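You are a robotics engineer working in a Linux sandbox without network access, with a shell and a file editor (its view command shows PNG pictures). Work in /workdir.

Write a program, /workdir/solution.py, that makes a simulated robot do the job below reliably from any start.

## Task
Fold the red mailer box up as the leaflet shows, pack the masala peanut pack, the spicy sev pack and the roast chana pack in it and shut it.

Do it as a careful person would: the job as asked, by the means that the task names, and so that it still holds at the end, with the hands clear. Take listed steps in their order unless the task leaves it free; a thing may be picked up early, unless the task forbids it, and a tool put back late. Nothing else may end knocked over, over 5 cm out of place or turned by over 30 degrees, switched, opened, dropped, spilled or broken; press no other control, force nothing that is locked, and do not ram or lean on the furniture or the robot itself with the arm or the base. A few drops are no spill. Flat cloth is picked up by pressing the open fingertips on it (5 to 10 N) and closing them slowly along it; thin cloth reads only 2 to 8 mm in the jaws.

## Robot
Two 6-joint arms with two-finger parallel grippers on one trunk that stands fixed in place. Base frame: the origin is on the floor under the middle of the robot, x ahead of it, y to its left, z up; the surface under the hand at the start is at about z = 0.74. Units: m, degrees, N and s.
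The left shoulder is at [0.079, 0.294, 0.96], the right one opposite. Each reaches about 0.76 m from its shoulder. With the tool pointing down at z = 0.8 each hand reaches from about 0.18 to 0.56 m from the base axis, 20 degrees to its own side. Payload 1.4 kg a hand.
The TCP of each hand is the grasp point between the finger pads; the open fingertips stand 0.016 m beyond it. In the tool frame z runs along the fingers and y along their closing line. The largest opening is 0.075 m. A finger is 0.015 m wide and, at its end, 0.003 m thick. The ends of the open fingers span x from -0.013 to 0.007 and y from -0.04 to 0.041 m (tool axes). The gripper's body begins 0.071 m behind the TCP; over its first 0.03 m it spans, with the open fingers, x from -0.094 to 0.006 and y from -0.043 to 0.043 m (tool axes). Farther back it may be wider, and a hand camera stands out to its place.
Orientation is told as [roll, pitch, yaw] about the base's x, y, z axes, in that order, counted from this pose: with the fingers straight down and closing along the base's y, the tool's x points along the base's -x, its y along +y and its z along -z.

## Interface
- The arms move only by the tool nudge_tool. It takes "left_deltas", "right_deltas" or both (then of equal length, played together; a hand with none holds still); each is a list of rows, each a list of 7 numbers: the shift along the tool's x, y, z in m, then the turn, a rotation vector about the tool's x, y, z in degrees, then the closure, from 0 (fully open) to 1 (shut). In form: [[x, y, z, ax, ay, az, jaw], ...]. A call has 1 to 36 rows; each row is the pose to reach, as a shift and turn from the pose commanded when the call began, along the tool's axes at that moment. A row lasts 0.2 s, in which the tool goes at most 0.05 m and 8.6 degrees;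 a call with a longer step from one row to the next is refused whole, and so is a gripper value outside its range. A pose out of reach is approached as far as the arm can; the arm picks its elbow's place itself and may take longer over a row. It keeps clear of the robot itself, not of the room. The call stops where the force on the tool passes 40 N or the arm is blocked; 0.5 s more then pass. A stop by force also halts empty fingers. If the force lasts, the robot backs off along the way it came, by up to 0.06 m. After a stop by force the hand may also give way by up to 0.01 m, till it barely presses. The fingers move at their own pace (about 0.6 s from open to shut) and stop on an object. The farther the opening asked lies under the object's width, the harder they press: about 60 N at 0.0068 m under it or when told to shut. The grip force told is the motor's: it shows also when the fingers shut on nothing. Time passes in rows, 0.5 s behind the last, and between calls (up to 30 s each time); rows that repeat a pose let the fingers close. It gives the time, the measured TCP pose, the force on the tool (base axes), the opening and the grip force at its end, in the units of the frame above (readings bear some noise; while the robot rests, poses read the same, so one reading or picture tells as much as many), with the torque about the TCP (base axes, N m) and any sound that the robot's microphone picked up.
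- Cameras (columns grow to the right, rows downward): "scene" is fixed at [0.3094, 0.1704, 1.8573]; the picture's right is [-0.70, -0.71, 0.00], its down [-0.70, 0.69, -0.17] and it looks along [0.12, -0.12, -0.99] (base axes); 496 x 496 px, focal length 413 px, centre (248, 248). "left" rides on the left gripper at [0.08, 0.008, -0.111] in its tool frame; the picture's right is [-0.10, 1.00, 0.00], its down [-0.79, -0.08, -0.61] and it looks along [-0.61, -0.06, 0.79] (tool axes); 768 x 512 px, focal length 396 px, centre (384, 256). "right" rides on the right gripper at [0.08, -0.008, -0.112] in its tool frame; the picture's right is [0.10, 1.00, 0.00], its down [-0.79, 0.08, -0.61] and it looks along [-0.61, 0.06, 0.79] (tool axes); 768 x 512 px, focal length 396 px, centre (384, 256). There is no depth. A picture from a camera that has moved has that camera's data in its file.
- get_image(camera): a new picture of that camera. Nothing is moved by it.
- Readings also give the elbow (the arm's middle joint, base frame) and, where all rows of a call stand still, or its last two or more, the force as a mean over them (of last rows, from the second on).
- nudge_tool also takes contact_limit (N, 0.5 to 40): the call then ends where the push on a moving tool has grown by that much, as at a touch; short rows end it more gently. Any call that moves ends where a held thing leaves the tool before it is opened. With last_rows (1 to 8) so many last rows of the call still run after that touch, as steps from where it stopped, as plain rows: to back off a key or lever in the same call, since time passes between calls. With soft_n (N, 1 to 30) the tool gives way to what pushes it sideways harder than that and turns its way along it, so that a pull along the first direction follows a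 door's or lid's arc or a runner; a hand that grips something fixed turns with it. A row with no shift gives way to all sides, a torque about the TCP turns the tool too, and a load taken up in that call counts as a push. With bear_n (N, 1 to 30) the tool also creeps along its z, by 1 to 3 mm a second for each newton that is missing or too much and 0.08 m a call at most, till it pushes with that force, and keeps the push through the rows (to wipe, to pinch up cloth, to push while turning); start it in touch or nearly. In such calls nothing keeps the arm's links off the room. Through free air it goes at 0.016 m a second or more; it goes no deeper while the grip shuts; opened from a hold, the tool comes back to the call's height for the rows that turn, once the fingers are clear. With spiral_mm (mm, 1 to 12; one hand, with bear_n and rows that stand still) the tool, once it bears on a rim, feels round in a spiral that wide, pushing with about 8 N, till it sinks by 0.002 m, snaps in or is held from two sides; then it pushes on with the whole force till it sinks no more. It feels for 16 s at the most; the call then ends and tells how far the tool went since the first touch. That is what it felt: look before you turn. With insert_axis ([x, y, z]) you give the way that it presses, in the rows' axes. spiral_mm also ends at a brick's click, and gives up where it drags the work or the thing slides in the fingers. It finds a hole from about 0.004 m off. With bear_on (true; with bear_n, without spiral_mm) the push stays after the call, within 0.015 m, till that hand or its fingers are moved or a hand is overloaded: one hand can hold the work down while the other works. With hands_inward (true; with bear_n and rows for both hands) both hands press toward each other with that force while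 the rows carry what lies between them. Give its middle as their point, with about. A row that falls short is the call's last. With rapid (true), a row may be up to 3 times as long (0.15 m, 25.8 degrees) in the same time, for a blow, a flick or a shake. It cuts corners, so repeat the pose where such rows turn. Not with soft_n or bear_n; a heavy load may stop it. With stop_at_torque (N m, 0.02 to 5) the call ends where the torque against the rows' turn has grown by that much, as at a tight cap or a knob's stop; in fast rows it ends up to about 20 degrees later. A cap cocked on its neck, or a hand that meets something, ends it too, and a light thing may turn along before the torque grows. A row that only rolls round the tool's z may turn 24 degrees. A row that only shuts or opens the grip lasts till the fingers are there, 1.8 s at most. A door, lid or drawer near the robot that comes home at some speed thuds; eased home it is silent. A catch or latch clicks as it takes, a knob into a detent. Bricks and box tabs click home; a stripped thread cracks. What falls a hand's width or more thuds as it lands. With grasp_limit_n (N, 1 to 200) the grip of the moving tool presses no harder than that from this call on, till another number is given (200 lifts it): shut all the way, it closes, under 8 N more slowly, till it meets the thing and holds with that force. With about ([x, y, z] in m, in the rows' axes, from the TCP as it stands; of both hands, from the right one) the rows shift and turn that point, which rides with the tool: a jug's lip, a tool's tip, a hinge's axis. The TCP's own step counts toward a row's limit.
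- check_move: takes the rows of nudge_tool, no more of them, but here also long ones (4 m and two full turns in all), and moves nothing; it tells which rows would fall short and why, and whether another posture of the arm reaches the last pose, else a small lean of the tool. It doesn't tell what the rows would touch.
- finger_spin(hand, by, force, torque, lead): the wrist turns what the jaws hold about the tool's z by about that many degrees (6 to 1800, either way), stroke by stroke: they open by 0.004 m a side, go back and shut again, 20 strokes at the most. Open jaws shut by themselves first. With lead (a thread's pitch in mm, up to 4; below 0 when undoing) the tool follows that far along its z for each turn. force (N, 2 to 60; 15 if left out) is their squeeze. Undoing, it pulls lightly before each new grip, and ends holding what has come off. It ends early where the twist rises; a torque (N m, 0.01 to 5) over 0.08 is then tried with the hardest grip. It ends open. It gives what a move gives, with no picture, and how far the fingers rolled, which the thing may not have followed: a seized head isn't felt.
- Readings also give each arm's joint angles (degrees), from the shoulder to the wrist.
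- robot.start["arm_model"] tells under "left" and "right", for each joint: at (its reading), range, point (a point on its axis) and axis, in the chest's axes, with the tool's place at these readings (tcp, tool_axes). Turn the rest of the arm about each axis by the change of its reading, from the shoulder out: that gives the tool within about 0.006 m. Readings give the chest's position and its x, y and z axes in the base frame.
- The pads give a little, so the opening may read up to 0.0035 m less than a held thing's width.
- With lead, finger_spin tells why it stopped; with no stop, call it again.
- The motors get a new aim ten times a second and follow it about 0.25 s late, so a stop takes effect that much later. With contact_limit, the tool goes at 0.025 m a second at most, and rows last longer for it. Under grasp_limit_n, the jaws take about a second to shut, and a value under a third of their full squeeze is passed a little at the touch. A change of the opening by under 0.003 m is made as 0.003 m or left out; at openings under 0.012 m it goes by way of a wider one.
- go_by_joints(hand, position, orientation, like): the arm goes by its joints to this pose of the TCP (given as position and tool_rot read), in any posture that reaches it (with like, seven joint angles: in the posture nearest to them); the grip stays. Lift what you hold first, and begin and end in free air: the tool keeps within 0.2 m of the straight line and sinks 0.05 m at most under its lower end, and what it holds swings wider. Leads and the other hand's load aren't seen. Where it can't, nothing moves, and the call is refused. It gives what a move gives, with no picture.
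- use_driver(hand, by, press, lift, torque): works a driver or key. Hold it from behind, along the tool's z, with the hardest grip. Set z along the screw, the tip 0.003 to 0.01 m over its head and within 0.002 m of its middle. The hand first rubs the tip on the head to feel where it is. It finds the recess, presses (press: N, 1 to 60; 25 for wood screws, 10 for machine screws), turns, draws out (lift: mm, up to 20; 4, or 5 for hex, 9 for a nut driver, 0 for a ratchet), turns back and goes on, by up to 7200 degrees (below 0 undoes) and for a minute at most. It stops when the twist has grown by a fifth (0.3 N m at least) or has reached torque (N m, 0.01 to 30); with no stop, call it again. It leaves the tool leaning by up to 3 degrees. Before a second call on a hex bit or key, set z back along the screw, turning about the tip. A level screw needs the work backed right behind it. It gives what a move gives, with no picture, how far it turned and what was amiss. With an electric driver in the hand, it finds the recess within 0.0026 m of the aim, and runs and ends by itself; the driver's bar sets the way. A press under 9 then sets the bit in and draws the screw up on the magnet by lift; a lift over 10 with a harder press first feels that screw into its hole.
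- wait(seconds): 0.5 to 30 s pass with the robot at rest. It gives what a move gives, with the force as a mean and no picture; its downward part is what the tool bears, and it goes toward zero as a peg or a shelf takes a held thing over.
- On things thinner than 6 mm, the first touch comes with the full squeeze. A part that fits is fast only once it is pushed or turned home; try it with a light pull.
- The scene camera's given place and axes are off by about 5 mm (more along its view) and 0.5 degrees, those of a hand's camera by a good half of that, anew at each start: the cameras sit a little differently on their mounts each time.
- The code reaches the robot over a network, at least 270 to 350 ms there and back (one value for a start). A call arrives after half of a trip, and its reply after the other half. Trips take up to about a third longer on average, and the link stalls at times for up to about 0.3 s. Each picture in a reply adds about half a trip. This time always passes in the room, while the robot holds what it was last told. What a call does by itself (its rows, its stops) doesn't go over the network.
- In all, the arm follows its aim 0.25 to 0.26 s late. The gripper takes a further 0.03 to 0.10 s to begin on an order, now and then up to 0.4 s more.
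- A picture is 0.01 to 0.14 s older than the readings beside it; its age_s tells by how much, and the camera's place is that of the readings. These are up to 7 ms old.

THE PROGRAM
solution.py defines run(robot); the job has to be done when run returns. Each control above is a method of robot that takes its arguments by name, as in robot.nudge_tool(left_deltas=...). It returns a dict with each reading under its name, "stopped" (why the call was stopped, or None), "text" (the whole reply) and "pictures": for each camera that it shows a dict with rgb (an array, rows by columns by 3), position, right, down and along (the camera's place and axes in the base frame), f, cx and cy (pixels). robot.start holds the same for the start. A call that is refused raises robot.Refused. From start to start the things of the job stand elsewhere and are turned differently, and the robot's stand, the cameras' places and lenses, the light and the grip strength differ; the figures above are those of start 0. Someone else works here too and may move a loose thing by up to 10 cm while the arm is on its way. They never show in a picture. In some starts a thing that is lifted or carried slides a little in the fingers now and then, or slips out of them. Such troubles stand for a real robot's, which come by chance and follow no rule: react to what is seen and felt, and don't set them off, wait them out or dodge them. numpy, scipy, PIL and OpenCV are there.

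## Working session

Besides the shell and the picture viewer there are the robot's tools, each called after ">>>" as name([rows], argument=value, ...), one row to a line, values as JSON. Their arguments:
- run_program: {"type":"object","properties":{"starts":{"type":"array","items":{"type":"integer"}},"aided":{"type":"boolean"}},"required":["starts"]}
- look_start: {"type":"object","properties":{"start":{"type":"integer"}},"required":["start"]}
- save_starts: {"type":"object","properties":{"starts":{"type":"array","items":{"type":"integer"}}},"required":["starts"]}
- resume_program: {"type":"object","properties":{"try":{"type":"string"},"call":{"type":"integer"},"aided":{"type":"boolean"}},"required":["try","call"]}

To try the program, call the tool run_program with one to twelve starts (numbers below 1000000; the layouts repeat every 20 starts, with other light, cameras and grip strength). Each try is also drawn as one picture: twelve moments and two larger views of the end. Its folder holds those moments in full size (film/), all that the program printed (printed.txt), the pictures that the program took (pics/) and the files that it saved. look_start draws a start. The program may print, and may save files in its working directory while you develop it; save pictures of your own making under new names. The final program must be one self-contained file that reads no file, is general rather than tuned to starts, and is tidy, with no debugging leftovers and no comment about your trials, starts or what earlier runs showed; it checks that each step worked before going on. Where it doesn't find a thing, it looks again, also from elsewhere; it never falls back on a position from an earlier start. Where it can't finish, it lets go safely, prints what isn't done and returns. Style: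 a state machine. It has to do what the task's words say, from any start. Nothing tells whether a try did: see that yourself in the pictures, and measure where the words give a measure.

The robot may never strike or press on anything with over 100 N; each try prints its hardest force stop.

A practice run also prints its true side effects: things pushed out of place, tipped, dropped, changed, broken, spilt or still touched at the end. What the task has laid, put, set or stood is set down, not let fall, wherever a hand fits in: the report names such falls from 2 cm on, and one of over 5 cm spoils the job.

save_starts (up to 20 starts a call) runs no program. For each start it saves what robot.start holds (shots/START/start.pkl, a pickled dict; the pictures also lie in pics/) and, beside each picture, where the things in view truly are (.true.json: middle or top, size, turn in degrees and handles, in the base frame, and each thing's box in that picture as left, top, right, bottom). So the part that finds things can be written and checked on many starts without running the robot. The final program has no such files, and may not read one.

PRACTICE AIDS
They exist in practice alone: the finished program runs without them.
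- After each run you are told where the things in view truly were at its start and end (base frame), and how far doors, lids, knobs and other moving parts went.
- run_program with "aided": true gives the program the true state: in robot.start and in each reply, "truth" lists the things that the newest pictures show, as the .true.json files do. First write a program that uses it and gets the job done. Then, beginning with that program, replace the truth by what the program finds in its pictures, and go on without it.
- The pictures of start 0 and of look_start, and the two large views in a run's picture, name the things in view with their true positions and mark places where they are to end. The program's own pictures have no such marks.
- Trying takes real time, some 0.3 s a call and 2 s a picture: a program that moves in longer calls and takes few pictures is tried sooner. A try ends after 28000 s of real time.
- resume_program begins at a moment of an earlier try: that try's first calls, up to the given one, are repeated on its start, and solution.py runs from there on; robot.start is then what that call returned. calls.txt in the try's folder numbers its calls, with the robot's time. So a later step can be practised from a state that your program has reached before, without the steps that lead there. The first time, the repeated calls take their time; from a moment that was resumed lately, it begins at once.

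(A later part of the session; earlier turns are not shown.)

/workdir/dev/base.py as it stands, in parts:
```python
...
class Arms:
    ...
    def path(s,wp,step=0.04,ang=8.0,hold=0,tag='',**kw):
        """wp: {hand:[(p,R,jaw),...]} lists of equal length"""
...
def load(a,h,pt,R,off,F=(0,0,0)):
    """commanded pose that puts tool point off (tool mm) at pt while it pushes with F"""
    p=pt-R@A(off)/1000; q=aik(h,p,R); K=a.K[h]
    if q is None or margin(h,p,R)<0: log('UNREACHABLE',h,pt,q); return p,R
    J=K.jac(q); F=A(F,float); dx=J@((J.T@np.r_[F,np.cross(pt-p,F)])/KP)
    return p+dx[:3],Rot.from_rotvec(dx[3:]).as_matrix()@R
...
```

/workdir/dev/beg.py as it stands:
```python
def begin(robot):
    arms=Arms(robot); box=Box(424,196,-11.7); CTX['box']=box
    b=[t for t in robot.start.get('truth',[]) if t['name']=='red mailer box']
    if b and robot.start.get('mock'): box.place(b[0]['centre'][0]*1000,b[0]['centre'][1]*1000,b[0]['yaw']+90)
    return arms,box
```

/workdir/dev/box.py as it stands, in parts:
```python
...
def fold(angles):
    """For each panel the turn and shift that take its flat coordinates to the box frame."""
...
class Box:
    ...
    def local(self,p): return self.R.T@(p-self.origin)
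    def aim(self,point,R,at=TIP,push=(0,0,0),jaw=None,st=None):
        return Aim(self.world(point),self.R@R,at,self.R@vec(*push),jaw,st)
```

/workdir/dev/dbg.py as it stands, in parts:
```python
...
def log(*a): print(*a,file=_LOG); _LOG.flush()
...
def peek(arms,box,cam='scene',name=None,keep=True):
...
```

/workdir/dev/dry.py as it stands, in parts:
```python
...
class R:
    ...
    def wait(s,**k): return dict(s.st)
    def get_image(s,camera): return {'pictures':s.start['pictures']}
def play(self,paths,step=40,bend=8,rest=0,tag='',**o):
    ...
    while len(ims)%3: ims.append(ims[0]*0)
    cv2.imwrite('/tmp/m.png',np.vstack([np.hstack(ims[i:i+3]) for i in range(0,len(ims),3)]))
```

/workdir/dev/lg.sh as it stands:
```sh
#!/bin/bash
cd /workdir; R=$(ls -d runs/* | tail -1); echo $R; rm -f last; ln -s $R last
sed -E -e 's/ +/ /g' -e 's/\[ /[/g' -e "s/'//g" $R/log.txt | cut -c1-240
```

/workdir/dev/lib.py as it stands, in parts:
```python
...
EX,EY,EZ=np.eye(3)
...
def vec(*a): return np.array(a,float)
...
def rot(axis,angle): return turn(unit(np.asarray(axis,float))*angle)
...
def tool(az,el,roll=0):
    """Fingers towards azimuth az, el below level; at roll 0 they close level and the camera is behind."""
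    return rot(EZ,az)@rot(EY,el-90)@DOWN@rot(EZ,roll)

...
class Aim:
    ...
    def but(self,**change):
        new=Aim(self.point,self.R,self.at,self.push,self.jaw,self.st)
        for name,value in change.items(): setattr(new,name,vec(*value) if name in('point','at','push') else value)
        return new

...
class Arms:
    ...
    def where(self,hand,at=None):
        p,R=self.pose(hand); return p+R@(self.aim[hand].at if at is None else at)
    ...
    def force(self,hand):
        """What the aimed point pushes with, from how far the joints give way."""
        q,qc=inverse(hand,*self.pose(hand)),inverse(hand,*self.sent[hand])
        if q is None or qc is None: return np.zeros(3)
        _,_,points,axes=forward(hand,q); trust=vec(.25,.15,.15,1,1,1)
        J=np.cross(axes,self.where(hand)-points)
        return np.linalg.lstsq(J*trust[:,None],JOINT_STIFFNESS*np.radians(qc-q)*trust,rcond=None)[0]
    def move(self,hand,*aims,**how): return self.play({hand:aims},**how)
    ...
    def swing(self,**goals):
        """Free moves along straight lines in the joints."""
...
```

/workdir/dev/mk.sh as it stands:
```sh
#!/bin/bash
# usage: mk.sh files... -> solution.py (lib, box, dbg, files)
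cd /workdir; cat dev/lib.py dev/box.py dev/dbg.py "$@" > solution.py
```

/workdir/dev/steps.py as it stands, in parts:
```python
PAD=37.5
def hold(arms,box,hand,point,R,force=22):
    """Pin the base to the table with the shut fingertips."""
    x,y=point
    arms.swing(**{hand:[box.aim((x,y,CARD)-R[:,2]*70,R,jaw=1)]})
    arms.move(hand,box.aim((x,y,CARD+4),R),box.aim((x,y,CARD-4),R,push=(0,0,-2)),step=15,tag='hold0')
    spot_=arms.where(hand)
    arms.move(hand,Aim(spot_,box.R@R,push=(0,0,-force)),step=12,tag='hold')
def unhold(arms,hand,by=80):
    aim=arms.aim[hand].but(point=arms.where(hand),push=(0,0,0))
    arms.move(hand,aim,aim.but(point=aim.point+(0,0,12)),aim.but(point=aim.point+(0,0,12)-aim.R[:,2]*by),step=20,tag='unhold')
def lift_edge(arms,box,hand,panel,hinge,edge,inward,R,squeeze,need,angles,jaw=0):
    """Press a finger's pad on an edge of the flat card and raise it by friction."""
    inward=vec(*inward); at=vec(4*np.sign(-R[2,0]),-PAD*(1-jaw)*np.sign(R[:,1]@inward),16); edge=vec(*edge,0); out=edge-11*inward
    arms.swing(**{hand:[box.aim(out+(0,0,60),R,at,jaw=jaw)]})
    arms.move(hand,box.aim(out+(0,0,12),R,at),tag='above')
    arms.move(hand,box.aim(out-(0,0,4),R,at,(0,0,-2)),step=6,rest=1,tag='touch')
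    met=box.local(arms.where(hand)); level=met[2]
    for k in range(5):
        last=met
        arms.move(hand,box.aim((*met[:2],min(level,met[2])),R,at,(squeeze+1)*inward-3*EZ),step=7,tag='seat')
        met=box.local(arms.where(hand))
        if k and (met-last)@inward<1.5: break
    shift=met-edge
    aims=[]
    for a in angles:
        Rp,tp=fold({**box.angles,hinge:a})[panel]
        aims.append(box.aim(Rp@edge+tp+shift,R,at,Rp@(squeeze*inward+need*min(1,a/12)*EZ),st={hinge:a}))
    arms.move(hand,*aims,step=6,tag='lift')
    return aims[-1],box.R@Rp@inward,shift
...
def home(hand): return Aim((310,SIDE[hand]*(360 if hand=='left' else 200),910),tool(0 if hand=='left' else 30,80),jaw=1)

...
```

```bash
cd /workdir
cat > dev/e13.py <<'E'
def seat(arms,box,hand,out,inward,R,at,N):
    arms.swing(**{hand:[box.aim(out+(0,0,50),R,at,jaw=1)]})
    arms.move(hand,box.aim(out+(0,0,12),R,at),tag='above')
    arms.move(hand,box.aim(out-(0,0,4),R,at,(0,0,-1)),step=6,rest=1,tag='touch')
    met=box.local(arms.where(hand)); level=met[2]
    for k in range(4):
        last=met
        arms.move(hand,box.aim((*met[:2],min(level,met[2])),R,at,N*inward-2*EZ),step=7,tag='seat')
        met=box.local(arms.where(hand))
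        if k and (met-last)@inward<1.5: break
    return met
def run(robot):
    arms,box=begin(robot)
    arms.swing(right=[home('right')])
    hold(arms,box,'left',(0,20),tool(-90,80,-60),26)
    H=arms.aim['left']
    arms.move('left',H.but(push=H.push+box.R@vec(-4,0,0)),tag='counter')
    Y=-55; R=rot(EY,-15)@tool(90,60); at=vec(4*np.sign(-R[2,0]),0,16); edge=vec(-121.6,Y,0)
    met=seat(arms,box,'right',edge-12*EX,EX,R,at,7)
    shift=met-edge
    def tip(a):
        Rp,tp=fold({'front':a})['front']
        return box.aim(Rp@edge+tp+shift,R,at,Rp@(np.interp(a,(0,20,60,110),(7,6,4,3.5))*EX+2.7*min(1,a/12)*EZ),st={'front':a})
    a0=0
    for end in (20,45,70,90,105,115):
        arms.move('right',*[tip(a) for a in range(a0,end+1,5)],step=7,tag='lift')
        peek(arms,box,'right',f'g{end}',keep=False); a0=end
        if end>=90:
            here=box.local(arms.where('right'))
            arms.move('right',box.aim(here+(-35,0,-5),R,at),step=12,tag='back')
            peek(arms,box,'right',f'h{end}',keep=False); a0=end-15
    arms.move('right',box.aim(here+(-35,0,50),R,at),tag='up')
    unhold(arms,'left')
    arms.swing(right=[home('right')])
    peek(arms,box,'left','r0')
    robot.wait(seconds=30); peek(arms,box,'left','r1')
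E
dev/mk.sh dev/steps.py dev/beg.py dev/e13.py; python3 dev/dry.py 0
```

```text
0 up  GAP(27, 'arm', 'wrist')
0 unhold  GAP(27, 'arm', 'wrist')
```

>>> run_program(starts=[0], aided=true)

```text
start 0: the program ran to its end; ended at 80 s after 34 calls; force stops 0; side effects: none; picture: runs/020_start0/film.png
truly, at the start (base frame, m): red mailer box middle [0.424, 0.196, 0.741], turned -102.0 degrees; masala peanut pack middle [0.352, -0.226, 0.757], turned -77.0 degrees; red mailer box inside top [0.427, 0.195, 0.743], turned -102.0 degrees; spicy sev pack middle [0.426, -0.205, 0.757], turned -74.0 degrees; roast chana pack middle [0.499, -0.184, 0.757], turned -71.0 degrees; red mailer box front wall middle [0.337, 0.214, 0.741], turned to 0.0 degrees (shut 90.0, open 0.0); red mailer box right front ear middle [0.314, 0.101, 0.741], turned to -0.0 degrees (shut 90.0, open 0.0); red mailer box right outer wall middle [0.398, 0.072, 0.741], turned to -0.0 degrees (shut 90.0, open 0.0); red mailer box left front ear middle [0.361, 0.326, 0.741], turned to -0.0 degrees (shut 90.0, open 0.0); red mailer box right wall top middle [0.391, 0.037, 0.741], turned to 0.0 degrees (shut 90.0, open 0.0); red mailer box back wall middle [0.511, 0.178, 0.741], turned to -0.0 degrees (shut 90.0, open 0.0); red mailer box left outer wall middle [0.449, 0.319, 0.741], turned to -0.0 degrees (shut 90.0, open 0.0); red mailer box right back ear middle [0.486, 0.065, 0.741], turned to 0.0 degrees (shut 90.0, open 0.0); red mailer box right inner wall middle [0.384, 0.003, 0.741], turned to 0.0 degrees (shut 90.0, open 0.0); red mailer box left wall top middle [0.456, 0.354, 0.741], turned to 0.0 degrees (shut 90.0, open 0.0); red mailer box left back ear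 middle [0.533, 0.291, 0.741], turned to 0.0 degrees (shut 90.0, open 0.0)
truly, at the end (base frame, m): red mailer box middle [0.423, 0.196, 0.741], turned -102.0 degrees; masala peanut pack middle [0.352, -0.226, 0.757], turned -77.0 degrees; red mailer box inside top [0.427, 0.195, 0.743], turned -102.0 degrees; spicy sev pack middle [0.426, -0.205, 0.757], turned -74.0 degrees; roast chana pack middle [0.499, -0.184, 0.757], turned -71.0 degrees; red mailer box left outer wall middle [0.449, 0.319, 0.742], turned to 0.0 degrees (shut 90.0, open 0.0); red mailer box front wall middle [0.336, 0.214, 0.742], turned to 0.0 degrees (shut 90.0, open 0.0); red mailer box back wall middle [0.511, 0.178, 0.741], turned to -0.0 degrees (shut 90.0, open 0.0); red mailer box left front ear middle [0.361, 0.326, 0.742], turned to 0.0 degrees (shut 90.0, open 0.0); red mailer box left back ear middle [0.532, 0.291, 0.742], turned to 0.0 degrees (shut 90.0, open 0.0); red mailer box left wall top middle [0.456, 0.354, 0.742], turned to -0.0 degrees (shut 90.0, open 0.0); red mailer box left inner wall middle [0.463, 0.389, 0.742], turned to -0.0 degrees (shut 90.0, open 0.0); red mailer box right outer wall middle [0.398, 0.072, 0.742], turned to 0.0 degrees (shut 90.0, open 0.0); red mailer box right front ear middle [0.314, 0.101, 0.742], turned to 0.0 degrees (shut 90.0, open 0.0); red mailer box right back ear middle [0.486, 0.066, 0.742], turned to 0.0 degrees (shut 90.0, open 0.0); red mailer box lid middle [0.596, 0.16, 0.742], turned to 0.0 degrees (shut 90.0, open 0.0)
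truly, parts that move: red mailer box front wall turns from 90 (shut) to 0 (open) degrees: 0 at the start, 0 to 0 on the way, 0 at the end; red mailer box right front ear turns from 90 (shut) to 0 (open) degrees: -0 at the start, -0 to -0 on the way, 0 at the end; red mailer box right outer wall turns from 90 (shut) to 0 (open) degrees: -0 at the start, -0 to -0 on the way, 0 at the end; red mailer box left front ear turns from 90 (shut) to 0 (open) degrees: -0 at the start, -0 to -0 on the way, 0 at the end; red mailer box right wall top turns from 90 (shut) to 0 (open) degrees: 0 at the start, 0 to 0 on the way, -0 at the end; red mailer box back wall turns from 90 (shut) to 0 (open) degrees: -0 at the start, -0 to -0 on the way, -0 at the end; red mailer box left outer wall turns from 90 (shut) to 0 (open) degrees: -0 at the start, -0 to -0 on the way, 0 at the end; red mailer box right back ear turns from 90 (shut) to 0 (open) degrees: 0 at the start, 0 to 0 on the way, 0 at the end
```

```bash
cd /workdir; dev/lg.sh | grep -v above
```

```text
runs/020_start0
t7 hold0 l at[0.4 21.8 2.6] e[0.4 1.8 3.9] F[0. -0.4 -3.8] w0.0
t8 hold l at[-0.8 22.3 -0.2] e[-1.2 0.5 -2.8] F[-0.1 -0. -24.7] w0.0
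t10 counter l at[-4.1 23.7 -1.4] e[-4.5 1.9 -4. ] F[-4. -0.2 -24.3] w0.0
t15 touch r at[-134.6 -57.8 2. ] e[-1. -2.8 6. ] F[1.1 2.1 -4.4] w0.0
t18 seat r at[-118.9 -61.2 3. ] e[15.8 -3.5 1. ] F[4.6 -0.1 -1.3] w0.0
t19 seat r at[-117.6 -61. 2.7] e[1.2 0.2 0.7] F[6.9 0.4 -2.6] w0.0
t22 lift r at[-72.9 -67.3 32.1] e[41.3 -6.3 7. ] F[-0.3 -1. 2.5] w0.0
 SEE g20 {} ([0.424, 0.196, 0.741], -12.0, 0)
t24 lift r at[-68.3 -72.5 45.7] e[31.2 -11.5 -3.5] F[-0.4 -0.4 1.1] w0.0
 SEE g45 {} ([0.424, 0.196, 0.741], -12.0, 0)
t27 lift r at[-56.3 -75.3 54.3] e[19.7 -14.3 -10.6] F[-0.2 -0.3 0.5] w0.0
 SEE g70 {} ([0.423, 0.196, 0.741], -12.0, 0)
t29 lift r at[-44.6 -77.4 56.1] e[9.2 -16.4 -13.1] F[0.4 0.4 -1.1] w0.0
 SEE g90 {} ([0.423, 0.196, 0.741], -12.0, 0)
t31 back r at[-78.5 -79.3 48.1] e[1.1 -1.9 -3.1] F[-0.5 -0.3 1. ] w0.0
 SEE h90 {} ([0.423, 0.196, 0.741], -12.0, 0)
t34 lift r at[-34.8 -79.8 49.6] e[2.1 -18.8 -17.8] F[0.1 0.2 -1. ] w0.0
 SEE g105 {} ([0.423, 0.196, 0.741], -12.0, 0)
t36 back r at[-69.4 -80.8 41.7] e[0.4 -1. -2.9] F[-0.1 0. 0.9] w0.0
 SEE h105 {} ([0.423, 0.196, 0.741], -12.0, 0)
t39 lift r at[-29.2 -81.2 42.3] e[-3.1 -20.2 -21.4] F[-0. 0.1 -0.5] w0.0
 SEE g115 {} ([0.423, 0.196, 0.741], -12.0, 0)
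t41 back r at[-63.9 -82. 35.1] e[0.4 -0.8 -2.3] F[-0.2 -0.4 1. ] w0.0
 SEE h115 {} ([0.423, 0.196, 0.741], -12.0, 0)
t43 up r at[-64.2 -84. 88.1] e[0.1 -2.8 -4.3] F[-0.5 -0.9 1.5] w0.0
t46 unhold l at[-6.6 36.4 86.3] e[-1.9 -0.9 -3.2] F[0.2 0.1 1.4] w0.0
 SEE r0 {} ([0.423, 0.196, 0.741], -12.0, 0)
 SEE r1 {} ([0.423, 0.196, 0.741], -12.0, 0)
```

```bash
cd /workdir; python3 - <<'E'
s=open('dev/e13.py').read()
i=s.index('    shift=met-edge')
s=s[:i]+'''    peek(arms,box,'right','s0',keep=False)
    for k,(z,T) in enumerate(((0,-1),(0,0),(0,1),(2,1),(4,1.5),(7,2),(10,2.5))):
        arms.move('right',box.aim(met+(0,0,z),R,at,7*EX+T*EZ),step=4,tag='lift')
        peek(arms,box,'right',f'z{k}',keep=False)
'''
s=s.replace("    met=box.local(arms.where(hand)); level=met[2]\n","    met=box.local(arms.where(hand)); level=met[2]; peek(arms,box,hand,'a0',keep=False)\n")
open('dev/e14.py','w').write(s)
E
dev/mk.sh dev/steps.py dev/beg.py dev/e14.py; python3 dev/dry.py 0
```

```text
(no output)
```

>>> run_program(starts=[0], aided=true)

```text
start 0: the program ran to its end; ended at 32 s after 26 calls; force stops 0; side effects: gift is still touched; gift front is still touched; picture: runs/021_start0/film.png
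truly, at the start (base frame, m): red mailer box middle [0.424, 0.196, 0.741], turned -102.0 degrees; masala peanut pack middle [0.352, -0.226, 0.757], turned -77.0 degrees; red mailer box inside top [0.427, 0.195, 0.743], turned -102.0 degrees; spicy sev pack middle [0.426, -0.205, 0.757], turned -74.0 degrees; roast chana pack middle [0.499, -0.184, 0.757], turned -71.0 degrees; red mailer box front wall middle [0.337, 0.214, 0.741], turned to 0.0 degrees (shut 90.0, open 0.0); red mailer box right front ear middle [0.314, 0.101, 0.741], turned to -0.0 degrees (shut 90.0, open 0.0); red mailer box right outer wall middle [0.398, 0.072, 0.741], turned to -0.0 degrees (shut 90.0, open 0.0); red mailer box left front ear middle [0.361, 0.326, 0.741], turned to -0.0 degrees (shut 90.0, open 0.0); red mailer box right wall top middle [0.391, 0.037, 0.741], turned to 0.0 degrees (shut 90.0, open 0.0); red mailer box back wall middle [0.511, 0.178, 0.741], turned to -0.0 degrees (shut 90.0, open 0.0); red mailer box left outer wall middle [0.449, 0.319, 0.741], turned to -0.0 degrees (shut 90.0, open 0.0); red mailer box right back ear middle [0.486, 0.065, 0.741], turned to 0.0 degrees (shut 90.0, open 0.0); red mailer box right inner wall middle [0.384, 0.003, 0.741], turned to 0.0 degrees (shut 90.0, open 0.0); red mailer box left wall top middle [0.456, 0.354, 0.741], turned to 0.0 degrees (shut 90.0, open 0.0); red mailer box left back ear middle [0.533, 0.291, 0.741], turned to 0.0 degrees (shut 90.0, open 0.0)
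truly, at the end (base frame, m): red mailer box middle [0.424, 0.196, 0.741], turned -102.0 degrees; masala peanut pack middle [0.352, -0.226, 0.757], turned -77.0 degrees; red mailer box inside top [0.428, 0.195, 0.743], turned -102.0 degrees; spicy sev pack middle [0.426, -0.205, 0.757], turned -74.0 degrees; roast chana pack middle [0.499, -0.184, 0.757], turned -71.0 degrees; red mailer box right front ear middle [0.315, 0.101, 0.745], turned to 0.0 degrees (shut 90.0, open 0.0); red mailer box front wall middle [0.337, 0.214, 0.745], turned to 6.8 degrees (shut 90.0, open 0.0); red mailer box back wall middle [0.511, 0.178, 0.741], turned to 0.0 degrees (shut 90.0, open 0.0); red mailer box left outer wall middle [0.449, 0.319, 0.741], turned to 0.0 degrees (shut 90.0, open 0.0); red mailer box left front ear middle [0.361, 0.326, 0.745], turned to 0.0 degrees (shut 90.0, open 0.0); red mailer box left back ear middle [0.533, 0.291, 0.741], turned to 0.0 degrees (shut 90.0, open 0.0); red mailer box left wall top middle [0.456, 0.354, 0.741], turned to -0.0 degrees (shut 90.0, open 0.0); red mailer box right outer wall middle [0.398, 0.072, 0.741], turned to 0.0 degrees (shut 90.0, open 0.0); red mailer box right wall top middle [0.391, 0.037, 0.742], turned to -0.0 degrees (shut 90.0, open 0.0); red mailer box right back ear middle [0.486, 0.066, 0.742], turned to 0.0 degrees (shut 90.0, open 0.0); red mailer box left inner wall middle [0.463, 0.389, 0.742], turned to -0.0 degrees (shut 90.0, open 0.0)
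truly, parts that move: red mailer box front wall turns from 90 (shut) to 0 (open) degrees: 0 at the start, 0 to 6.8 on the way, 6.8 at the end; red mailer box right front ear turns from 90 (shut) to 0 (open) degrees: -0 at the start, -0 to -0 on the way, 0 at the end; red mailer box right outer wall turns from 90 (shut) to 0 (open) degrees: -0 at the start, -0 to -0 on the way, 0 at the end; red mailer box left front ear turns from 90 (shut) to 0 (open) degrees: -0 at the start, -0 to -0 on the way, 0 at the end; red mailer box right wall top turns from 90 (shut) to 0 (open) degrees: 0 at the start, 0 to 0 on the way, -0 at the end; red mailer box back wall turns from 90 (shut) to 0 (open) degrees: -0 at the start, -0 to -0 on the way, 0 at the end; red mailer box left outer wall turns from 90 (shut) to 0 (open) degrees: -0 at the start, -0 to -0 on the way, 0 at the end; red mailer box right back ear turns from 90 (shut) to 0 (open) degrees: 0 at the start, 0 to 0 on the way, 0 at the end
```

```bash
cd /workdir; dev/lg.sh | grep -v above; cat > dev/crop.py <<'E'
import sys,pickle,os,numpy as np,cv2
# usage: crop.py cols scale halfsize files... : crops around the finger tips
cols,sc,hs=int(sys.argv[1]),float(sys.argv[2]),int(sys.argv[3]); ims=[]
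for f in sys.argv[4:]:
    im=pickle.load(open(f,'rb'))['pic']['rgb'][::-1,::-1,::-1]; im=np.ascontiguousarray(im[max(0,235-hs):235+hs,384-hs:384+hs])
    im=cv2.resize(im,None,fx=sc,fy=sc,interpolation=cv2.INTER_CUBIC); cv2.putText(im,os.path.basename(f)[:-4],(4,14),0,0.5,(0,255,255),1); ims.append(im)
while len(ims)%cols: ims.append(ims[0]*0)
cv2.imwrite('/tmp/m.png',np.vstack([np.hstack(ims[i:i+cols]) for i in range(0,len(ims),cols)]))
E
python3 dev/crop.py 3 2 80 last/a0_right.pkl last/s0_right.pkl last/z[0-6]_right.pkl
```

```text
runs/021_start0
t7 hold0 l at[0.5 21.9 2.6] e[0.5 1.9 3.9] F[-0. -0.3 -3.8] w0.0
t8 hold l at[-0.6 23.6 -0.3] e[-1.1 1.6 -2.9] F[-0.2 -0.1 -24.6] w0.0
t10 counter l at[-4.2 21.9 -1.4] e[-4.7 -0. -4. ] F[-4. 0.1 -24.3] w0.0
t15 touch r at[-135.2 -56.9 2.3] e[-1.6 -1.9 6.3] F[1.2 2.2 -4.5] w0.0
 SEE a0 {} ([0.424, 0.196, 0.741], -12.0, 0)
t18 seat r at[-118.9 -61.4 2.4] e[16.4 -4.4 0.1] F[4.4 -0.2 -1. ] w0.0
t19 seat r at[-117.6 -61.4 2.8] e[1.3 -0. 0.5] F[6.8 0.5 -2.6] w0.0
 SEE s0 {} ([0.424, 0.196, 0.741], -12.0, 0)
t21 lift r at[-117.4 -61.4 2.6] e[0.1 0. -0.2] F[6.9 0.1 -1.2] w0.0
 SEE z0 {} ([0.424, 0.196, 0.741], -12.0, 0)
t23 lift r at[-117.4 -61.3 3.3] e[0.2 0.1 0.5] F[6.9 0.1 -0.4] w0.0
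 SEE z1 {} ([0.424, 0.196, 0.741], -12.0, 0)
t25 lift r at[-117.5 -61.2 3.2] e[0. 0.2 0.4] F[7. 0.1 0.8] w0.0
 SEE z2 {} ([0.424, 0.196, 0.741], -12.0, 0)
t26 lift r at[-117.6 -61.1 3.6] e[0. 0.3 -1.2] F[6.8 -0.2 1.4] w0.0
 SEE z3 {} ([0.424, 0.196, 0.741], -12.0, 0)
t28 lift r at[-117.3 -61.1 5. ] e[0.3 0.3 -1.8] F[6.6 -0.6 2.4] w0.0
 SEE z4 {front: 1.3} ([0.424, 0.196, 0.741], -12.0, 0)
t30 lift r at[-117. -61. 7.9] e[0.6 0.4 -1.9] F[6.6 -0.6 3. ] w0.0
 SEE z5 {front: 3.9} ([0.424, 0.196, 0.741], -12.0, 0)
t31 lift r at[-116.8 -60.9 11. ] e[0.8 0.6 -1.8] F[6.6 -0.4 3.4] w0.0
 SEE z6 {front: 6.8} ([0.424, 0.196, 0.741], -12.0, 0)
```

View /tmp/m.png

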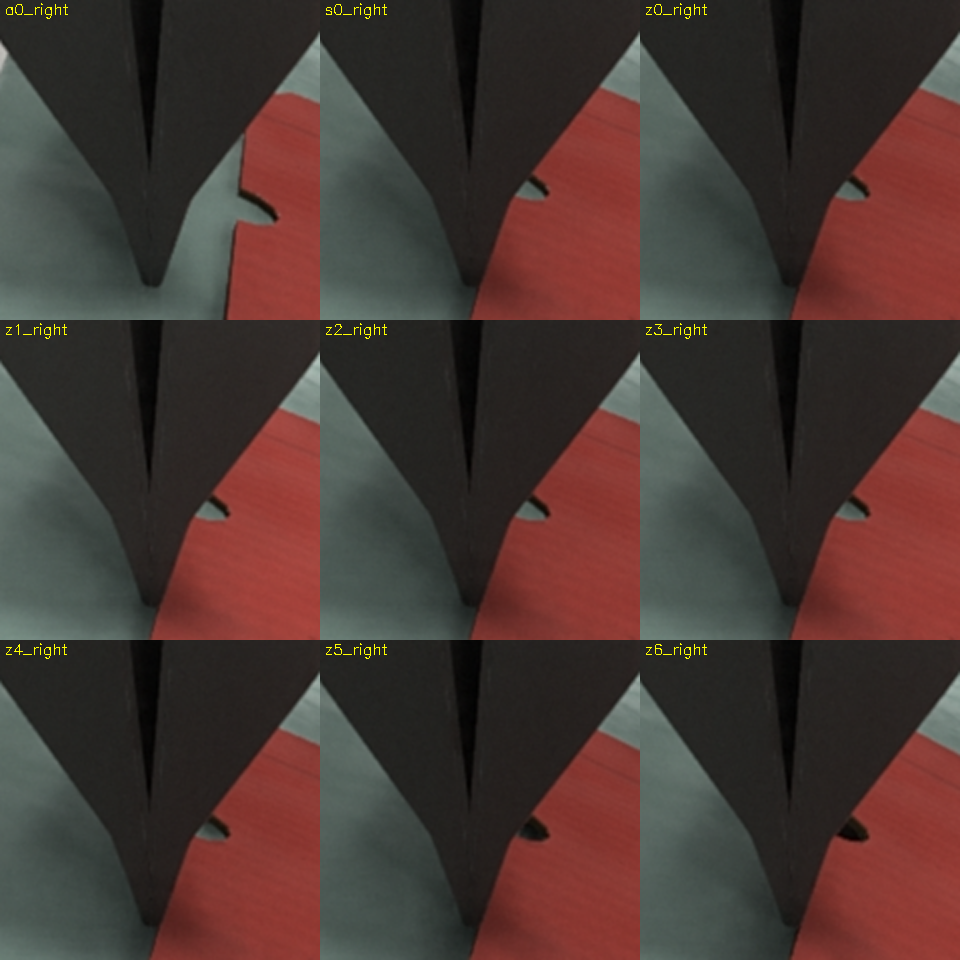

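```bash
cd /workdir; python3 - <<'E'
s=open('dev/e13.py').read()
s=s.replace("vec(-4,0,0)","vec(-8,0,0)").replace("(0,20),tool(-90,80,-60),26","(0,10),tool(-90,80,-60),28").replace("at,7)","at,11)")
s=s.replace("np.interp(a,(0,20,60,110),(7,6,4,3.5))*EX+2.7*min(1,a/12)*EZ","np.interp(a,(0,30,60,110),(11,11,7,4.5))*EX+3.5*min(1,a/12)*EZ")
s=s.replace("for end in (20,45,70,90,105,115)","for end in (5,10,15,20,30,45,60,75,90,105,115)").replace("step=7,tag='lift'","step=5,tag='lift'")
open('dev/e14.py','w').write(s)
E
dev/mk.sh dev/steps.py dev/beg.py dev/e14.py; python3 dev/dry.py 0
```

```text
0 lift  GAP(29, 'body', 'tip')
0 up  GAP(21, 'arm', 'wrist')
0 unhold  GAP(21, 'arm', 'wrist')
```

>>> run_program(starts=[0], aided=true)

```text
start 0: the program ran to its end; ended at 90 s after 44 calls; force stops 0; side effects: none; picture: runs/022_start0/film.png
truly, at the start (base frame, m): red mailer box middle [0.424, 0.196, 0.741], turned -102.0 degrees; masala peanut pack middle [0.352, -0.226, 0.757], turned -77.0 degrees; red mailer box inside top [0.427, 0.195, 0.743], turned -102.0 degrees; spicy sev pack middle [0.426, -0.205, 0.757], turned -74.0 degrees; roast chana pack middle [0.499, -0.184, 0.757], turned -71.0 degrees; red mailer box front wall middle [0.337, 0.214, 0.741], turned to 0.0 degrees (shut 90.0, open 0.0); red mailer box right front ear middle [0.314, 0.101, 0.741], turned to -0.0 degrees (shut 90.0, open 0.0); red mailer box right outer wall middle [0.398, 0.072, 0.741], turned to -0.0 degrees (shut 90.0, open 0.0); red mailer box left front ear middle [0.361, 0.326, 0.741], turned to -0.0 degrees (shut 90.0, open 0.0); red mailer box right wall top middle [0.391, 0.037, 0.741], turned to 0.0 degrees (shut 90.0, open 0.0); red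 mailer box back wall middle [0.511, 0.178, 0.741], turned to -0.0 degrees (shut 90.0, open 0.0); red mailer box left outer wall middle [0.449, 0.319, 0.741], turned to -0.0 degrees (shut 90.0, open 0.0); red mailer box right back ear middle [0.486, 0.065, 0.741], turned to 0.0 degrees (shut 90.0, open 0.0); red mailer box right inner wall middle [0.384, 0.003, 0.741], turned to 0.0 degrees (shut 90.0, open 0.0); red mailer box left wall top middle [0.456, 0.354, 0.741], turned to 0.0 degrees (shut 90.0, open 0.0); red mailer box left back ear middle [0.533, 0.291, 0.741], turned to 0.0 degrees (shut 90.0, open 0.0)
truly, at the end (base frame, m): red mailer box middle [0.424, 0.196, 0.742], turned -101.0 degrees; masala peanut pack middle [0.352, -0.226, 0.757], turned -77.0 degrees; red mailer box inside top [0.428, 0.195, 0.743], turned -101.0 degrees; spicy sev pack middle [0.426, -0.205, 0.757], turned -74.0 degrees; roast chana pack middle [0.499, -0.184, 0.757], turned -71.0 degrees; red mailer box front wall middle [0.337, 0.213, 0.742], turned to 0.0 degrees (shut 90.0, open 0.0); red mailer box left outer wall middle [0.448, 0.32, 0.742], turned to 0.0 degrees (shut 90.0, open 0.0); red mailer box back wall middle [0.512, 0.179, 0.742], turned to 0.0 degrees (shut 90.0, open 0.0); red mailer box left front ear middle [0.36, 0.325, 0.742], turned to 0.0 degrees (shut 90.0, open 0.0); red mailer box left back ear middle [0.532, 0.292, 0.742], turned to 0.0 degrees (shut 90.0, open 0.0); red mailer box left wall top middle [0.455, 0.355, 0.742], turned to -0.0 degrees (shut 90.0, open 0.0); red mailer box right outer wall middle [0.4, 0.072, 0.742], turned to 0.1 degrees (shut 90.0, open 0.0); red mailer box right front ear middle [0.316, 0.1, 0.742], turned to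 0.0 degrees (shut 90.0, open 0.0); red mailer box left inner wall middle [0.462, 0.389, 0.742], turned to -0.0 degrees (shut 90.0, open 0.0); red mailer box right back ear middle [0.488, 0.066, 0.742], turned to 0.0 degrees (shut 90.0, open 0.0); red mailer box lid middle [0.597, 0.162, 0.742], turned to -0.0 degrees (shut 90.0, open 0.0)
truly, parts that move: red mailer box front wall turns from 90 (shut) to 0 (open) degrees: 0 at the start, 0 to 10.2 on the way, 0 at the end; red mailer box right front ear turns from 90 (shut) to 0 (open) degrees: -0 at the start, -0 to -0 on the way, 0 at the end; red mailer box right outer wall turns from 90 (shut) to 0 (open) degrees: -0 at the start, -0 to 0.1 on the way, 0.1 at the end; red mailer box left front ear turns from 90 (shut) to 0 (open) degrees: -0 at the start, -0 to -0 on the way, 0 at the end; red mailer box right wall top turns from 90 (shut) to 0 (open) degrees: 0 at the start, 0 to 0 on the way, -0 at the end; red mailer box back wall turns from 90 (shut) to 0 (open) degrees: -0 at the start, -0 to -0 on the way, 0 at the end; red mailer box left outer wall turns from 90 (shut) to 0 (open) degrees: -0 at the start, -0 to -0 on the way, 0 at the end; red mailer box right back ear turns from 90 (shut) to 0 (open) degrees: 0 at the start, 0 to 0 on the way, 0 at the end
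```

```bash
cd /workdir; dev/lg.sh | grep -v above
```

```text
runs/022_start0
t7 hold0 l at[0.9 11.9 2.7] e[0.9 1.9 4. ] F[-0.1 -0.4 -3.8] w0.0
t8 hold l at[-0.3 14.2 -0.5] e[-1.1 2.3 -3.2] F[-0.3 -0.2 -26.4] w0.0
t10 counter l at[-6.9 12.1 -2.2] e[-7.8 0.2 -4.9] F[-8.1 0.1 -25.7] w0.0
t16 touch r at[-135.5 -56.8 2.4] e[-1.9 -1.8 6.4] F[1.3 2.1 -4.5] w0.0
t18 seat r at[-117.2 -60.9 3. ] e[18.3 -4.1 0.6] F[8.1 -0.5 -0.6] w0.0
t20 seat r at[-115.8 -60.9 2.7] e[1.4 0.1 0.2] F[10.8 0.8 -3.1] w0.0
t22 lift r at[-115.1 -60.6 4.8] e[0.5 0.3 -3.5] F[10.5 -0.7 1.8] w0.0
 SEE g5 {front: 1.3} ([0.424, 0.196, 0.741], -11.0, 0)
t24 lift r at[-114.2 -60.9 10. ] e[0.8 -0.1 -4. ] F[10.7 -0.7 2.5] w0.0
 SEE g10 {front: 5.7} ([0.424, 0.196, 0.741], -11.0, 0)
t25 lift r at[-113.2 -61.2 15.4] e[0.7 -0.3 -4.2] F[10.9 -0.9 2.1] w0.0
 SEE g15 {front: 10.2} ([0.424, 0.196, 0.741], -11.0, 0)
t27 lift r at[-37.9 -79.3 34.2] e[74.4 -18.4 9.2] F[-1.6 -1.6 4.5] w0.0
 SEE g20 {} ([0.425, 0.196, 0.741], -11.0, 0)
t29 lift r at[-39.4 -82.9 37.9] e[68.3 -22.1 2.5] F[-0.8 -0.7 1.8] w0.0
 SEE g30 {} ([0.425, 0.196, 0.741], -11.0, 0)
t31 lift r at[-47.8 -85.8 39.1] e[49.8 -25. -10. ] F[-0.8 -0.9 1.6] w0.0
 SEE g45 {} ([0.425, 0.196, 0.741], -11.0, 0)
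t33 lift r at[-50.4 -85.5 43.2] e[33.9 -24.6 -16.6] F[-0.6 -0.5 1.1] w0.0
 SEE g60 {} ([0.425, 0.196, 0.741], -11.0, 0)
t35 lift r at[-46.4 -86.3 46.7] e[22.3 -25.5 -19.9] F[-0.2 -0.1 -0.2] w0.0
 SEE g75 {} ([0.424, 0.196, 0.741], -11.0, 0)
t37 lift r at[-40.5 -86.3 46.6] e[11.4 -25.4 -22.6] F[0.1 0. -0.7] w0.0
 SEE g90 {} ([0.424, 0.196, 0.741], -11.0, 0)
t39 back r at[-73.9 -88.4 39.2] e[1.6 -2.2 -2.4] F[-0.4 -0.1 0.8] w0.0
 SEE h90 {} ([0.424, 0.196, 0.741], -11.0, 0)
t43 lift r at[-33. -86.3 41.7] e[2. -25.4 -25.6] F[0.2 0.2 -0.6] w0.0
 SEE g105 {} ([0.424, 0.196, 0.741], -11.0, 0)
t45 back r at[-66.1 -88. 33.9] e[1.9 -1.8 -2.8] F[-0.6 -0.4 1.3] w0.0
 SEE h105 {} ([0.424, 0.196, 0.741], -11.0, 0)
t48 lift r at[-28.6 -86.6 36.3] e[-4.4 -25.7 -27.3] F[0.1 0.3 -0.9] w0.0
 SEE g115 {} ([0.424, 0.196, 0.741], -11.0, 0)
t50 back r at[-62.8 -87.5 28.8] e[0.8 -0.9 -2.6] F[-0.4 -0.5 1.3] w0.0
 SEE h115 {} ([0.424, 0.196, 0.741], -11.0, 0)
t52 up r at[-62.9 -88. 81.6] e[0.7 -1.4 -4.7] F[-0.6 -1. 1.9] w0.0
t55 unhold l at[-8.6 25. 85.3] e[-1.7 -0.8 -3.7] F[-0. 0.1 1.8] w0.0
 SEE r0 {} ([0.424, 0.196, 0.742], -11.0, 0)
 SEE r1 {} ([0.424, 0.196, 0.742], -11.0, 0)
```

```bash
cd /workdir; python3 - <<'E'
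s=open('dev/e13.py').read()
s=s[:s.index('    Y=-55')].replace("vec(-4,0,0)","vec(-6,0,0)").replace("(0,20),tool(-90,80,-60),26","(10,10),tool(-90,80,-60),28")
s+='''    for name,tilt,yaw,el,jaw,N in (('a',0,0,70,1,8),('b',-8,0,70,1,8),('c',0,20,70,1,8),('d',0,-20,70,1,8),('e',6,0,70,0.2,8),('f',0,0,70,1,5)):
        log(name,tilt,yaw,el,jaw,N)
        Y=-50; R=rot(EY,-tilt)@tool(90+yaw,el); edge=vec(-121.6,Y,0)
        at=vec(4*np.sign(-R[2,0]),-PAD*(1-jaw)*np.sign(R[:,1]@EX),16)
        met=seat(arms,box,'right',edge-12*EX,EX,R,at,N,jaw)
        arms.move('right',box.aim(met+(0.2,0,5),R,at,(N,0,1.5)),box.aim(met+(1,0,14),R,at,(N,0,2.5)),step=4,tag='lift')
        out=[]
        for k in range(7):
            a=[t['now'] for t in robot.get_image(camera='right')['truth'] if t['name'].endswith('front wall')]; out+=a
            if a and a[0]<2: break
            robot.wait(seconds=1.5)
        log('   angles',out)
        arms.move('right',box.aim(edge+(-15,0,20),R,at),box.aim(edge+(-15,0,50),R,at),tag='swing')
'''
s=s.replace("R,at,N):","R,at,N,jaw):").replace("jaw=1)]})","jaw=jaw)]})")
open('dev/e14.py','w').write(s)
E
dev/mk.sh dev/steps.py dev/beg.py dev/e14.py; sed -i "s/return {'pictures':s.start\['pictures'\]}/return {'pictures':s.start['pictures'],'truth':[]}/" dev/dry.py; python3 dev/dry.py 0
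```

```text
0 swing  GAP(16, 'arm', 'wrist')
0 swing  GAP(26, 'arm', 'wrist')
0 swing  GAP(14, 'arm', 'wrist')
0 above  GAP(26, 'arm', 'wrist')
0 swing  GAP(15, 'arm', 'wrist')
0 swing  GAP(17, 'arm', 'wrist')
0 swing  GAP(23, 'arm', 'wrist')
0 swing  GAP(23, 'arm', 'wrist')
0 swing  GAP(27, 'arm', 'wrist')
0 swing  GAP(18, 'arm', 'wrist')
0 swing  GAP(19, 'arm', 'wrist')
0 swing  GAP(24, 'arm', 'wrist')
0 swing  GAP(26, 'arm', 'wrist')
```

>>> run_program(starts=[0], aided=true)

```text
start 0: the program crashed; ended at 12 s after 6 calls; force stops 0; side effects: gift is still touched; picture: runs/023_start0/film.png
truly, at the start (base frame, m): red mailer box middle [0.424, 0.196, 0.741], turned -102.0 degrees; masala peanut pack middle [0.352, -0.226, 0.757], turned -77.0 degrees; red mailer box inside top [0.427, 0.195, 0.743], turned -102.0 degrees; spicy sev pack middle [0.426, -0.205, 0.757], turned -74.0 degrees; roast chana pack middle [0.499, -0.184, 0.757], turned -71.0 degrees; red mailer box front wall middle [0.337, 0.214, 0.741], turned to 0.0 degrees (shut 90.0, open 0.0); red mailer box right front ear middle [0.314, 0.101, 0.741], turned to -0.0 degrees (shut 90.0, open 0.0); red mailer box right outer wall middle [0.398, 0.072, 0.741], turned to -0.0 degrees (shut 90.0, open 0.0); red mailer box left front ear middle [0.361, 0.326, 0.741], turned to -0.0 degrees (shut 90.0, open 0.0); red mailer box right wall top middle [0.391, 0.037, 0.741], turned to 0.0 degrees (shut 90.0, open 0.0); red mailer box back wall middle [0.511, 0.178, 0.741], turned to -0.0 degrees (shut 90.0, open 0.0); red mailer box left outer wall middle [0.449, 0.319, 0.741], turned to -0.0 degrees (shut 90.0, open 0.0); red mailer box right back ear middle [0.486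, 0.065, 0.741], turned to 0.0 degrees (shut 90.0, open 0.0); red mailer box right inner wall middle [0.384, 0.003, 0.741], turned to 0.0 degrees (shut 90.0, open 0.0); red mailer box left wall top middle [0.456, 0.354, 0.741], turned to 0.0 degrees (shut 90.0, open 0.0); red mailer box left back ear middle [0.533, 0.291, 0.741], turned to 0.0 degrees (shut 90.0, open 0.0)
truly, at the end (base frame, m): red mailer box middle [0.424, 0.196, 0.741], turned -102.0 degrees; masala peanut pack middle [0.352, -0.226, 0.757], turned -77.0 degrees; red mailer box inside top [0.427, 0.195, 0.743], turned -102.0 degrees; spicy sev pack middle [0.426, -0.205, 0.757], turned -74.0 degrees; roast chana pack middle [0.499, -0.184, 0.757], turned -71.0 degrees; red mailer box back wall middle [0.511, 0.178, 0.741], turned to 0.0 degrees (shut 90.0, open 0.0); red mailer box front wall middle [0.337, 0.214, 0.741], turned to 0.0 degrees (shut 90.0, open 0.0); red mailer box right front ear middle [0.314, 0.101, 0.742], turned to 0.0 degrees (shut 90.0, open 0.0); red mailer box left outer wall middle [0.449, 0.319, 0.741], turned to 0.0 degrees (shut 90.0, open 0.0); red mailer box left back ear middle [0.533, 0.291, 0.741], turned to 0.0 degrees (shut 90.0, open 0.0); red mailer box right outer wall middle [0.398, 0.072, 0.741], turned to 0.0 degrees (shut 90.0, open 0.0); red mailer box right wall top middle [0.391, 0.037, 0.741], turned to -0.0 degrees (shut 90.0, open 0.0); red mailer box left front ear middle [0.361, 0.326, 0.741], turned to 0.0 degrees (shut 90.0, open 0.0); red mailer box left wall top middle [0.456, 0.354, 0.741], turned to -0.0 degrees (shut 90.0, open 0.0); red mailer box right inner wall middle [0.384, 0.003, 0.741], turned to -0.0 degrees (shut 90.0, open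 0.0); red mailer box right back ear middle [0.486, 0.065, 0.741], turned to 0.0 degrees (shut 90.0, open 0.0)
truly, parts that move: red mailer box front wall turns from 90 (shut) to 0 (open) degrees: 0 at the start, 0 to 0 on the way, 0 at the end; red mailer box right front ear turns from 90 (shut) to 0 (open) degrees: -0 at the start, -0 to -0 on the way, 0 at the end; red mailer box right outer wall turns from 90 (shut) to 0 (open) degrees: -0 at the start, -0 to -0 on the way, 0 at the end; red mailer box left front ear turns from 90 (shut) to 0 (open) degrees: -0 at the start, -0 to -0 on the way, 0 at the end; red mailer box right wall top turns from 90 (shut) to 0 (open) degrees: 0 at the start, 0 to 0 on the way, -0 at the end; red mailer box back wall turns from 90 (shut) to 0 (open) degrees: -0 at the start, -0 to -0 on the way, 0 at the end; red mailer box left outer wall turns from 90 (shut) to 0 (open) degrees: -0 at the start, -0 to -0 on the way, 0 at the end; red mailer box right back ear turns from 90 (shut) to 0 (open) degrees: 0 at the start, 0 to 0 on the way, 0 at the end
Traceback (most recent call last):
  File "solution.py", line 302, in run
    met=seat(arms,box,'right',edge-12*EX,EX,R,at,N,jaw)
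  File "solution.py", line 282, in seat
    arms.swing(**{hand:[box.aim(out+(0,0,50),R,at,jaw=jaw)]})
    ~~~~~~~~~~^^^^^^^^^^^^^^^^^^^^^^^^^^^^^^^^^^^^^^^^^^^^^^^
  File "solution.py", line 143, in swing
    return self.play(paths,step=49,bend=8.5,tag='swing')
           ~~~~~~~~~^^^^^^^^^^^^^^^^^^^^^^^^^^^^^^^^^^^^
  File "solution.py", line 129, in play
    if reply['stopped'] or short: raise Trouble(reply['stopped'] or '; '.join(f'{k}: {reply[k]}' for k in short))
                                  ^^^^^^^^^^^^^^^^^^^^^^^^^^^^^^^^^^^^^^^^^^^^^^^^^^^^^^^^^^^^^^^^^^^^^^^^^^^^^^^
<run_path>.Trouble: right hand out of reach, approached as far as the arm can: row 9 (row 9: the arm would meet the other arm; short by 0.01 m and 1.0 degrees)
```

```bash
cd /workdir; dev/lg.sh | grep -v above
```

```text
runs/023_start0
t7 hold0 l at[10.6 11.6 2.5] e[0.6 1.6 3.8] F[-0.1 -0.3 -3.6] w0.0
t8 hold l at[9.5 13. -0.5] e[-1.1 1.4 -3. ] F[-0.2 -0.1 -26.6] w0.0
t10 counter l at[4.1 12.4 -1.7] e[-6.5 0.9 -4.2] F[-6. -0. -26.3] w0.0
a 0 0 70 1 8
 {right hand out of reach, approached as far as the arm can: row 9 (row 9: the arm would meet the other arm; short by 0.01 m and 1.0 degrees)}
```

```bash
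cd /workdir; sed -i -e 's/,70,/,60,/g' -e 's/(10,10),tool/(10,25),tool/' -e 's/(0,0,50)/(0,0,35)/; s/(-15,0,50)/(-15,0,35)/' dev/e14.py; dev/mk.sh dev/steps.py dev/beg.py dev/e14.py; python3 dev/dry.py 0
```

```text
(no output)
```

>>> run_program(starts=[0], aided=true)

```text
start 0: the program ran to its end; ended at 176 s after 107 calls; force stops 0; side effects: gift is still touched; picture: runs/024_start0/film.png
truly, at the start (base frame, m): red mailer box middle [0.424, 0.196, 0.741], turned -102.0 degrees; masala peanut pack middle [0.352, -0.226, 0.757], turned -77.0 degrees; red mailer box inside top [0.427, 0.195, 0.743], turned -102.0 degrees; spicy sev pack middle [0.426, -0.205, 0.757], turned -74.0 degrees; roast chana pack middle [0.499, -0.184, 0.757], turned -71.0 degrees; red mailer box front wall middle [0.337, 0.214, 0.741], turned to 0.0 degrees (shut 90.0, open 0.0); red mailer box right front ear middle [0.314, 0.101, 0.741], turned to -0.0 degrees (shut 90.0, open 0.0); red mailer box right outer wall middle [0.398, 0.072, 0.741], turned to -0.0 degrees (shut 90.0, open 0.0); red mailer box left front ear middle [0.361, 0.326, 0.741], turned to -0.0 degrees (shut 90.0, open 0.0); red mailer box right wall top middle [0.391, 0.037, 0.741], turned to 0.0 degrees (shut 90.0, open 0.0); red mailer box back wall middle [0.511, 0.178, 0.741], turned to -0.0 degrees (shut 90.0, open 0.0); red mailer box left outer wall middle [0.449, 0.319, 0.741], turned to -0.0 degrees (shut 90.0, open 0.0); red mailer box right back ear middle [0.486, 0.065, 0.741], turned to 0.0 degrees (shut 90.0, open 0.0); red mailer box right inner wall middle [0.384, 0.003, 0.741], turned to 0.0 degrees (shut 90.0, open 0.0); red mailer box left wall top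 middle [0.456, 0.354, 0.741], turned to 0.0 degrees (shut 90.0, open 0.0); red mailer box left back ear middle [0.533, 0.291, 0.741], turned to 0.0 degrees (shut 90.0, open 0.0)
truly, at the end (base frame, m): red mailer box middle [0.424, 0.196, 0.741], turned -101.0 degrees; masala peanut pack middle [0.352, -0.226, 0.757], turned -77.0 degrees; red mailer box inside top [0.428, 0.195, 0.743], turned -101.0 degrees; spicy sev pack middle [0.426, -0.205, 0.757], turned -74.0 degrees; roast chana pack middle [0.499, -0.184, 0.757], turned -71.0 degrees; red mailer box front wall middle [0.337, 0.213, 0.742], turned to 0.1 degrees (shut 90.0, open 0.0); red mailer box back wall middle [0.512, 0.179, 0.742], turned to 0.0 degrees (shut 90.0, open 0.0); red mailer box right front ear middle [0.316, 0.099, 0.742], turned to 0.0 degrees (shut 90.0, open 0.0); red mailer box left outer wall middle [0.448, 0.32, 0.742], turned to 0.0 degrees (shut 90.0, open 0.0); red mailer box left back ear middle [0.532, 0.292, 0.742], turned to 0.0 degrees (shut 90.0, open 0.0); red mailer box left front ear middle [0.359, 0.325, 0.742], turned to 0.0 degrees (shut 90.0, open 0.0); red mailer box left wall top middle [0.454, 0.355, 0.742], turned to -0.0 degrees (shut 90.0, open 0.0); red mailer box right outer wall middle [0.4, 0.072, 0.742], turned to 0.0 degrees (shut 90.0, open 0.0); red mailer box left inner wall middle [0.461, 0.389, 0.742], turned to -0.0 degrees (shut 90.0, open 0.0); red mailer box right back ear middle [0.488, 0.066, 0.742], turned to 0.0 degrees (shut 90.0, open 0.0); red mailer box lid middle [0.597, 0.163, 0.742], turned to -0.0 degrees (shut 90.0, open 0.0)
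truly, parts that move: red mailer box front wall turns from 90 (shut) to 0 (open) degrees: 0 at the start, 0 to 10.5 on the way, 0.1 at the end; red mailer box right front ear turns from 90 (shut) to 0 (open) degrees: -0 at the start, -0 to -0 on the way, 0 at the end; red mailer box right outer wall turns from 90 (shut) to 0 (open) degrees: -0 at the start, -0 to -0 on the way, 0 at the end; red mailer box left front ear turns from 90 (shut) to 0 (open) degrees: -0 at the start, -0 to -0 on the way, 0 at the end; red mailer box right wall top turns from 90 (shut) to 0 (open) degrees: 0 at the start, 0 to 0 on the way, -0 at the end; red mailer box back wall turns from 90 (shut) to 0 (open) degrees: -0 at the start, -0 to -0 on the way, 0 at the end; red mailer box left outer wall turns from 90 (shut) to 0 (open) degrees: -0 at the start, -0 to -0 on the way, 0 at the end; red mailer box right back ear turns from 90 (shut) to 0 (open) degrees: 0 at the start, 0 to 0 on the way, 0 at the end
```

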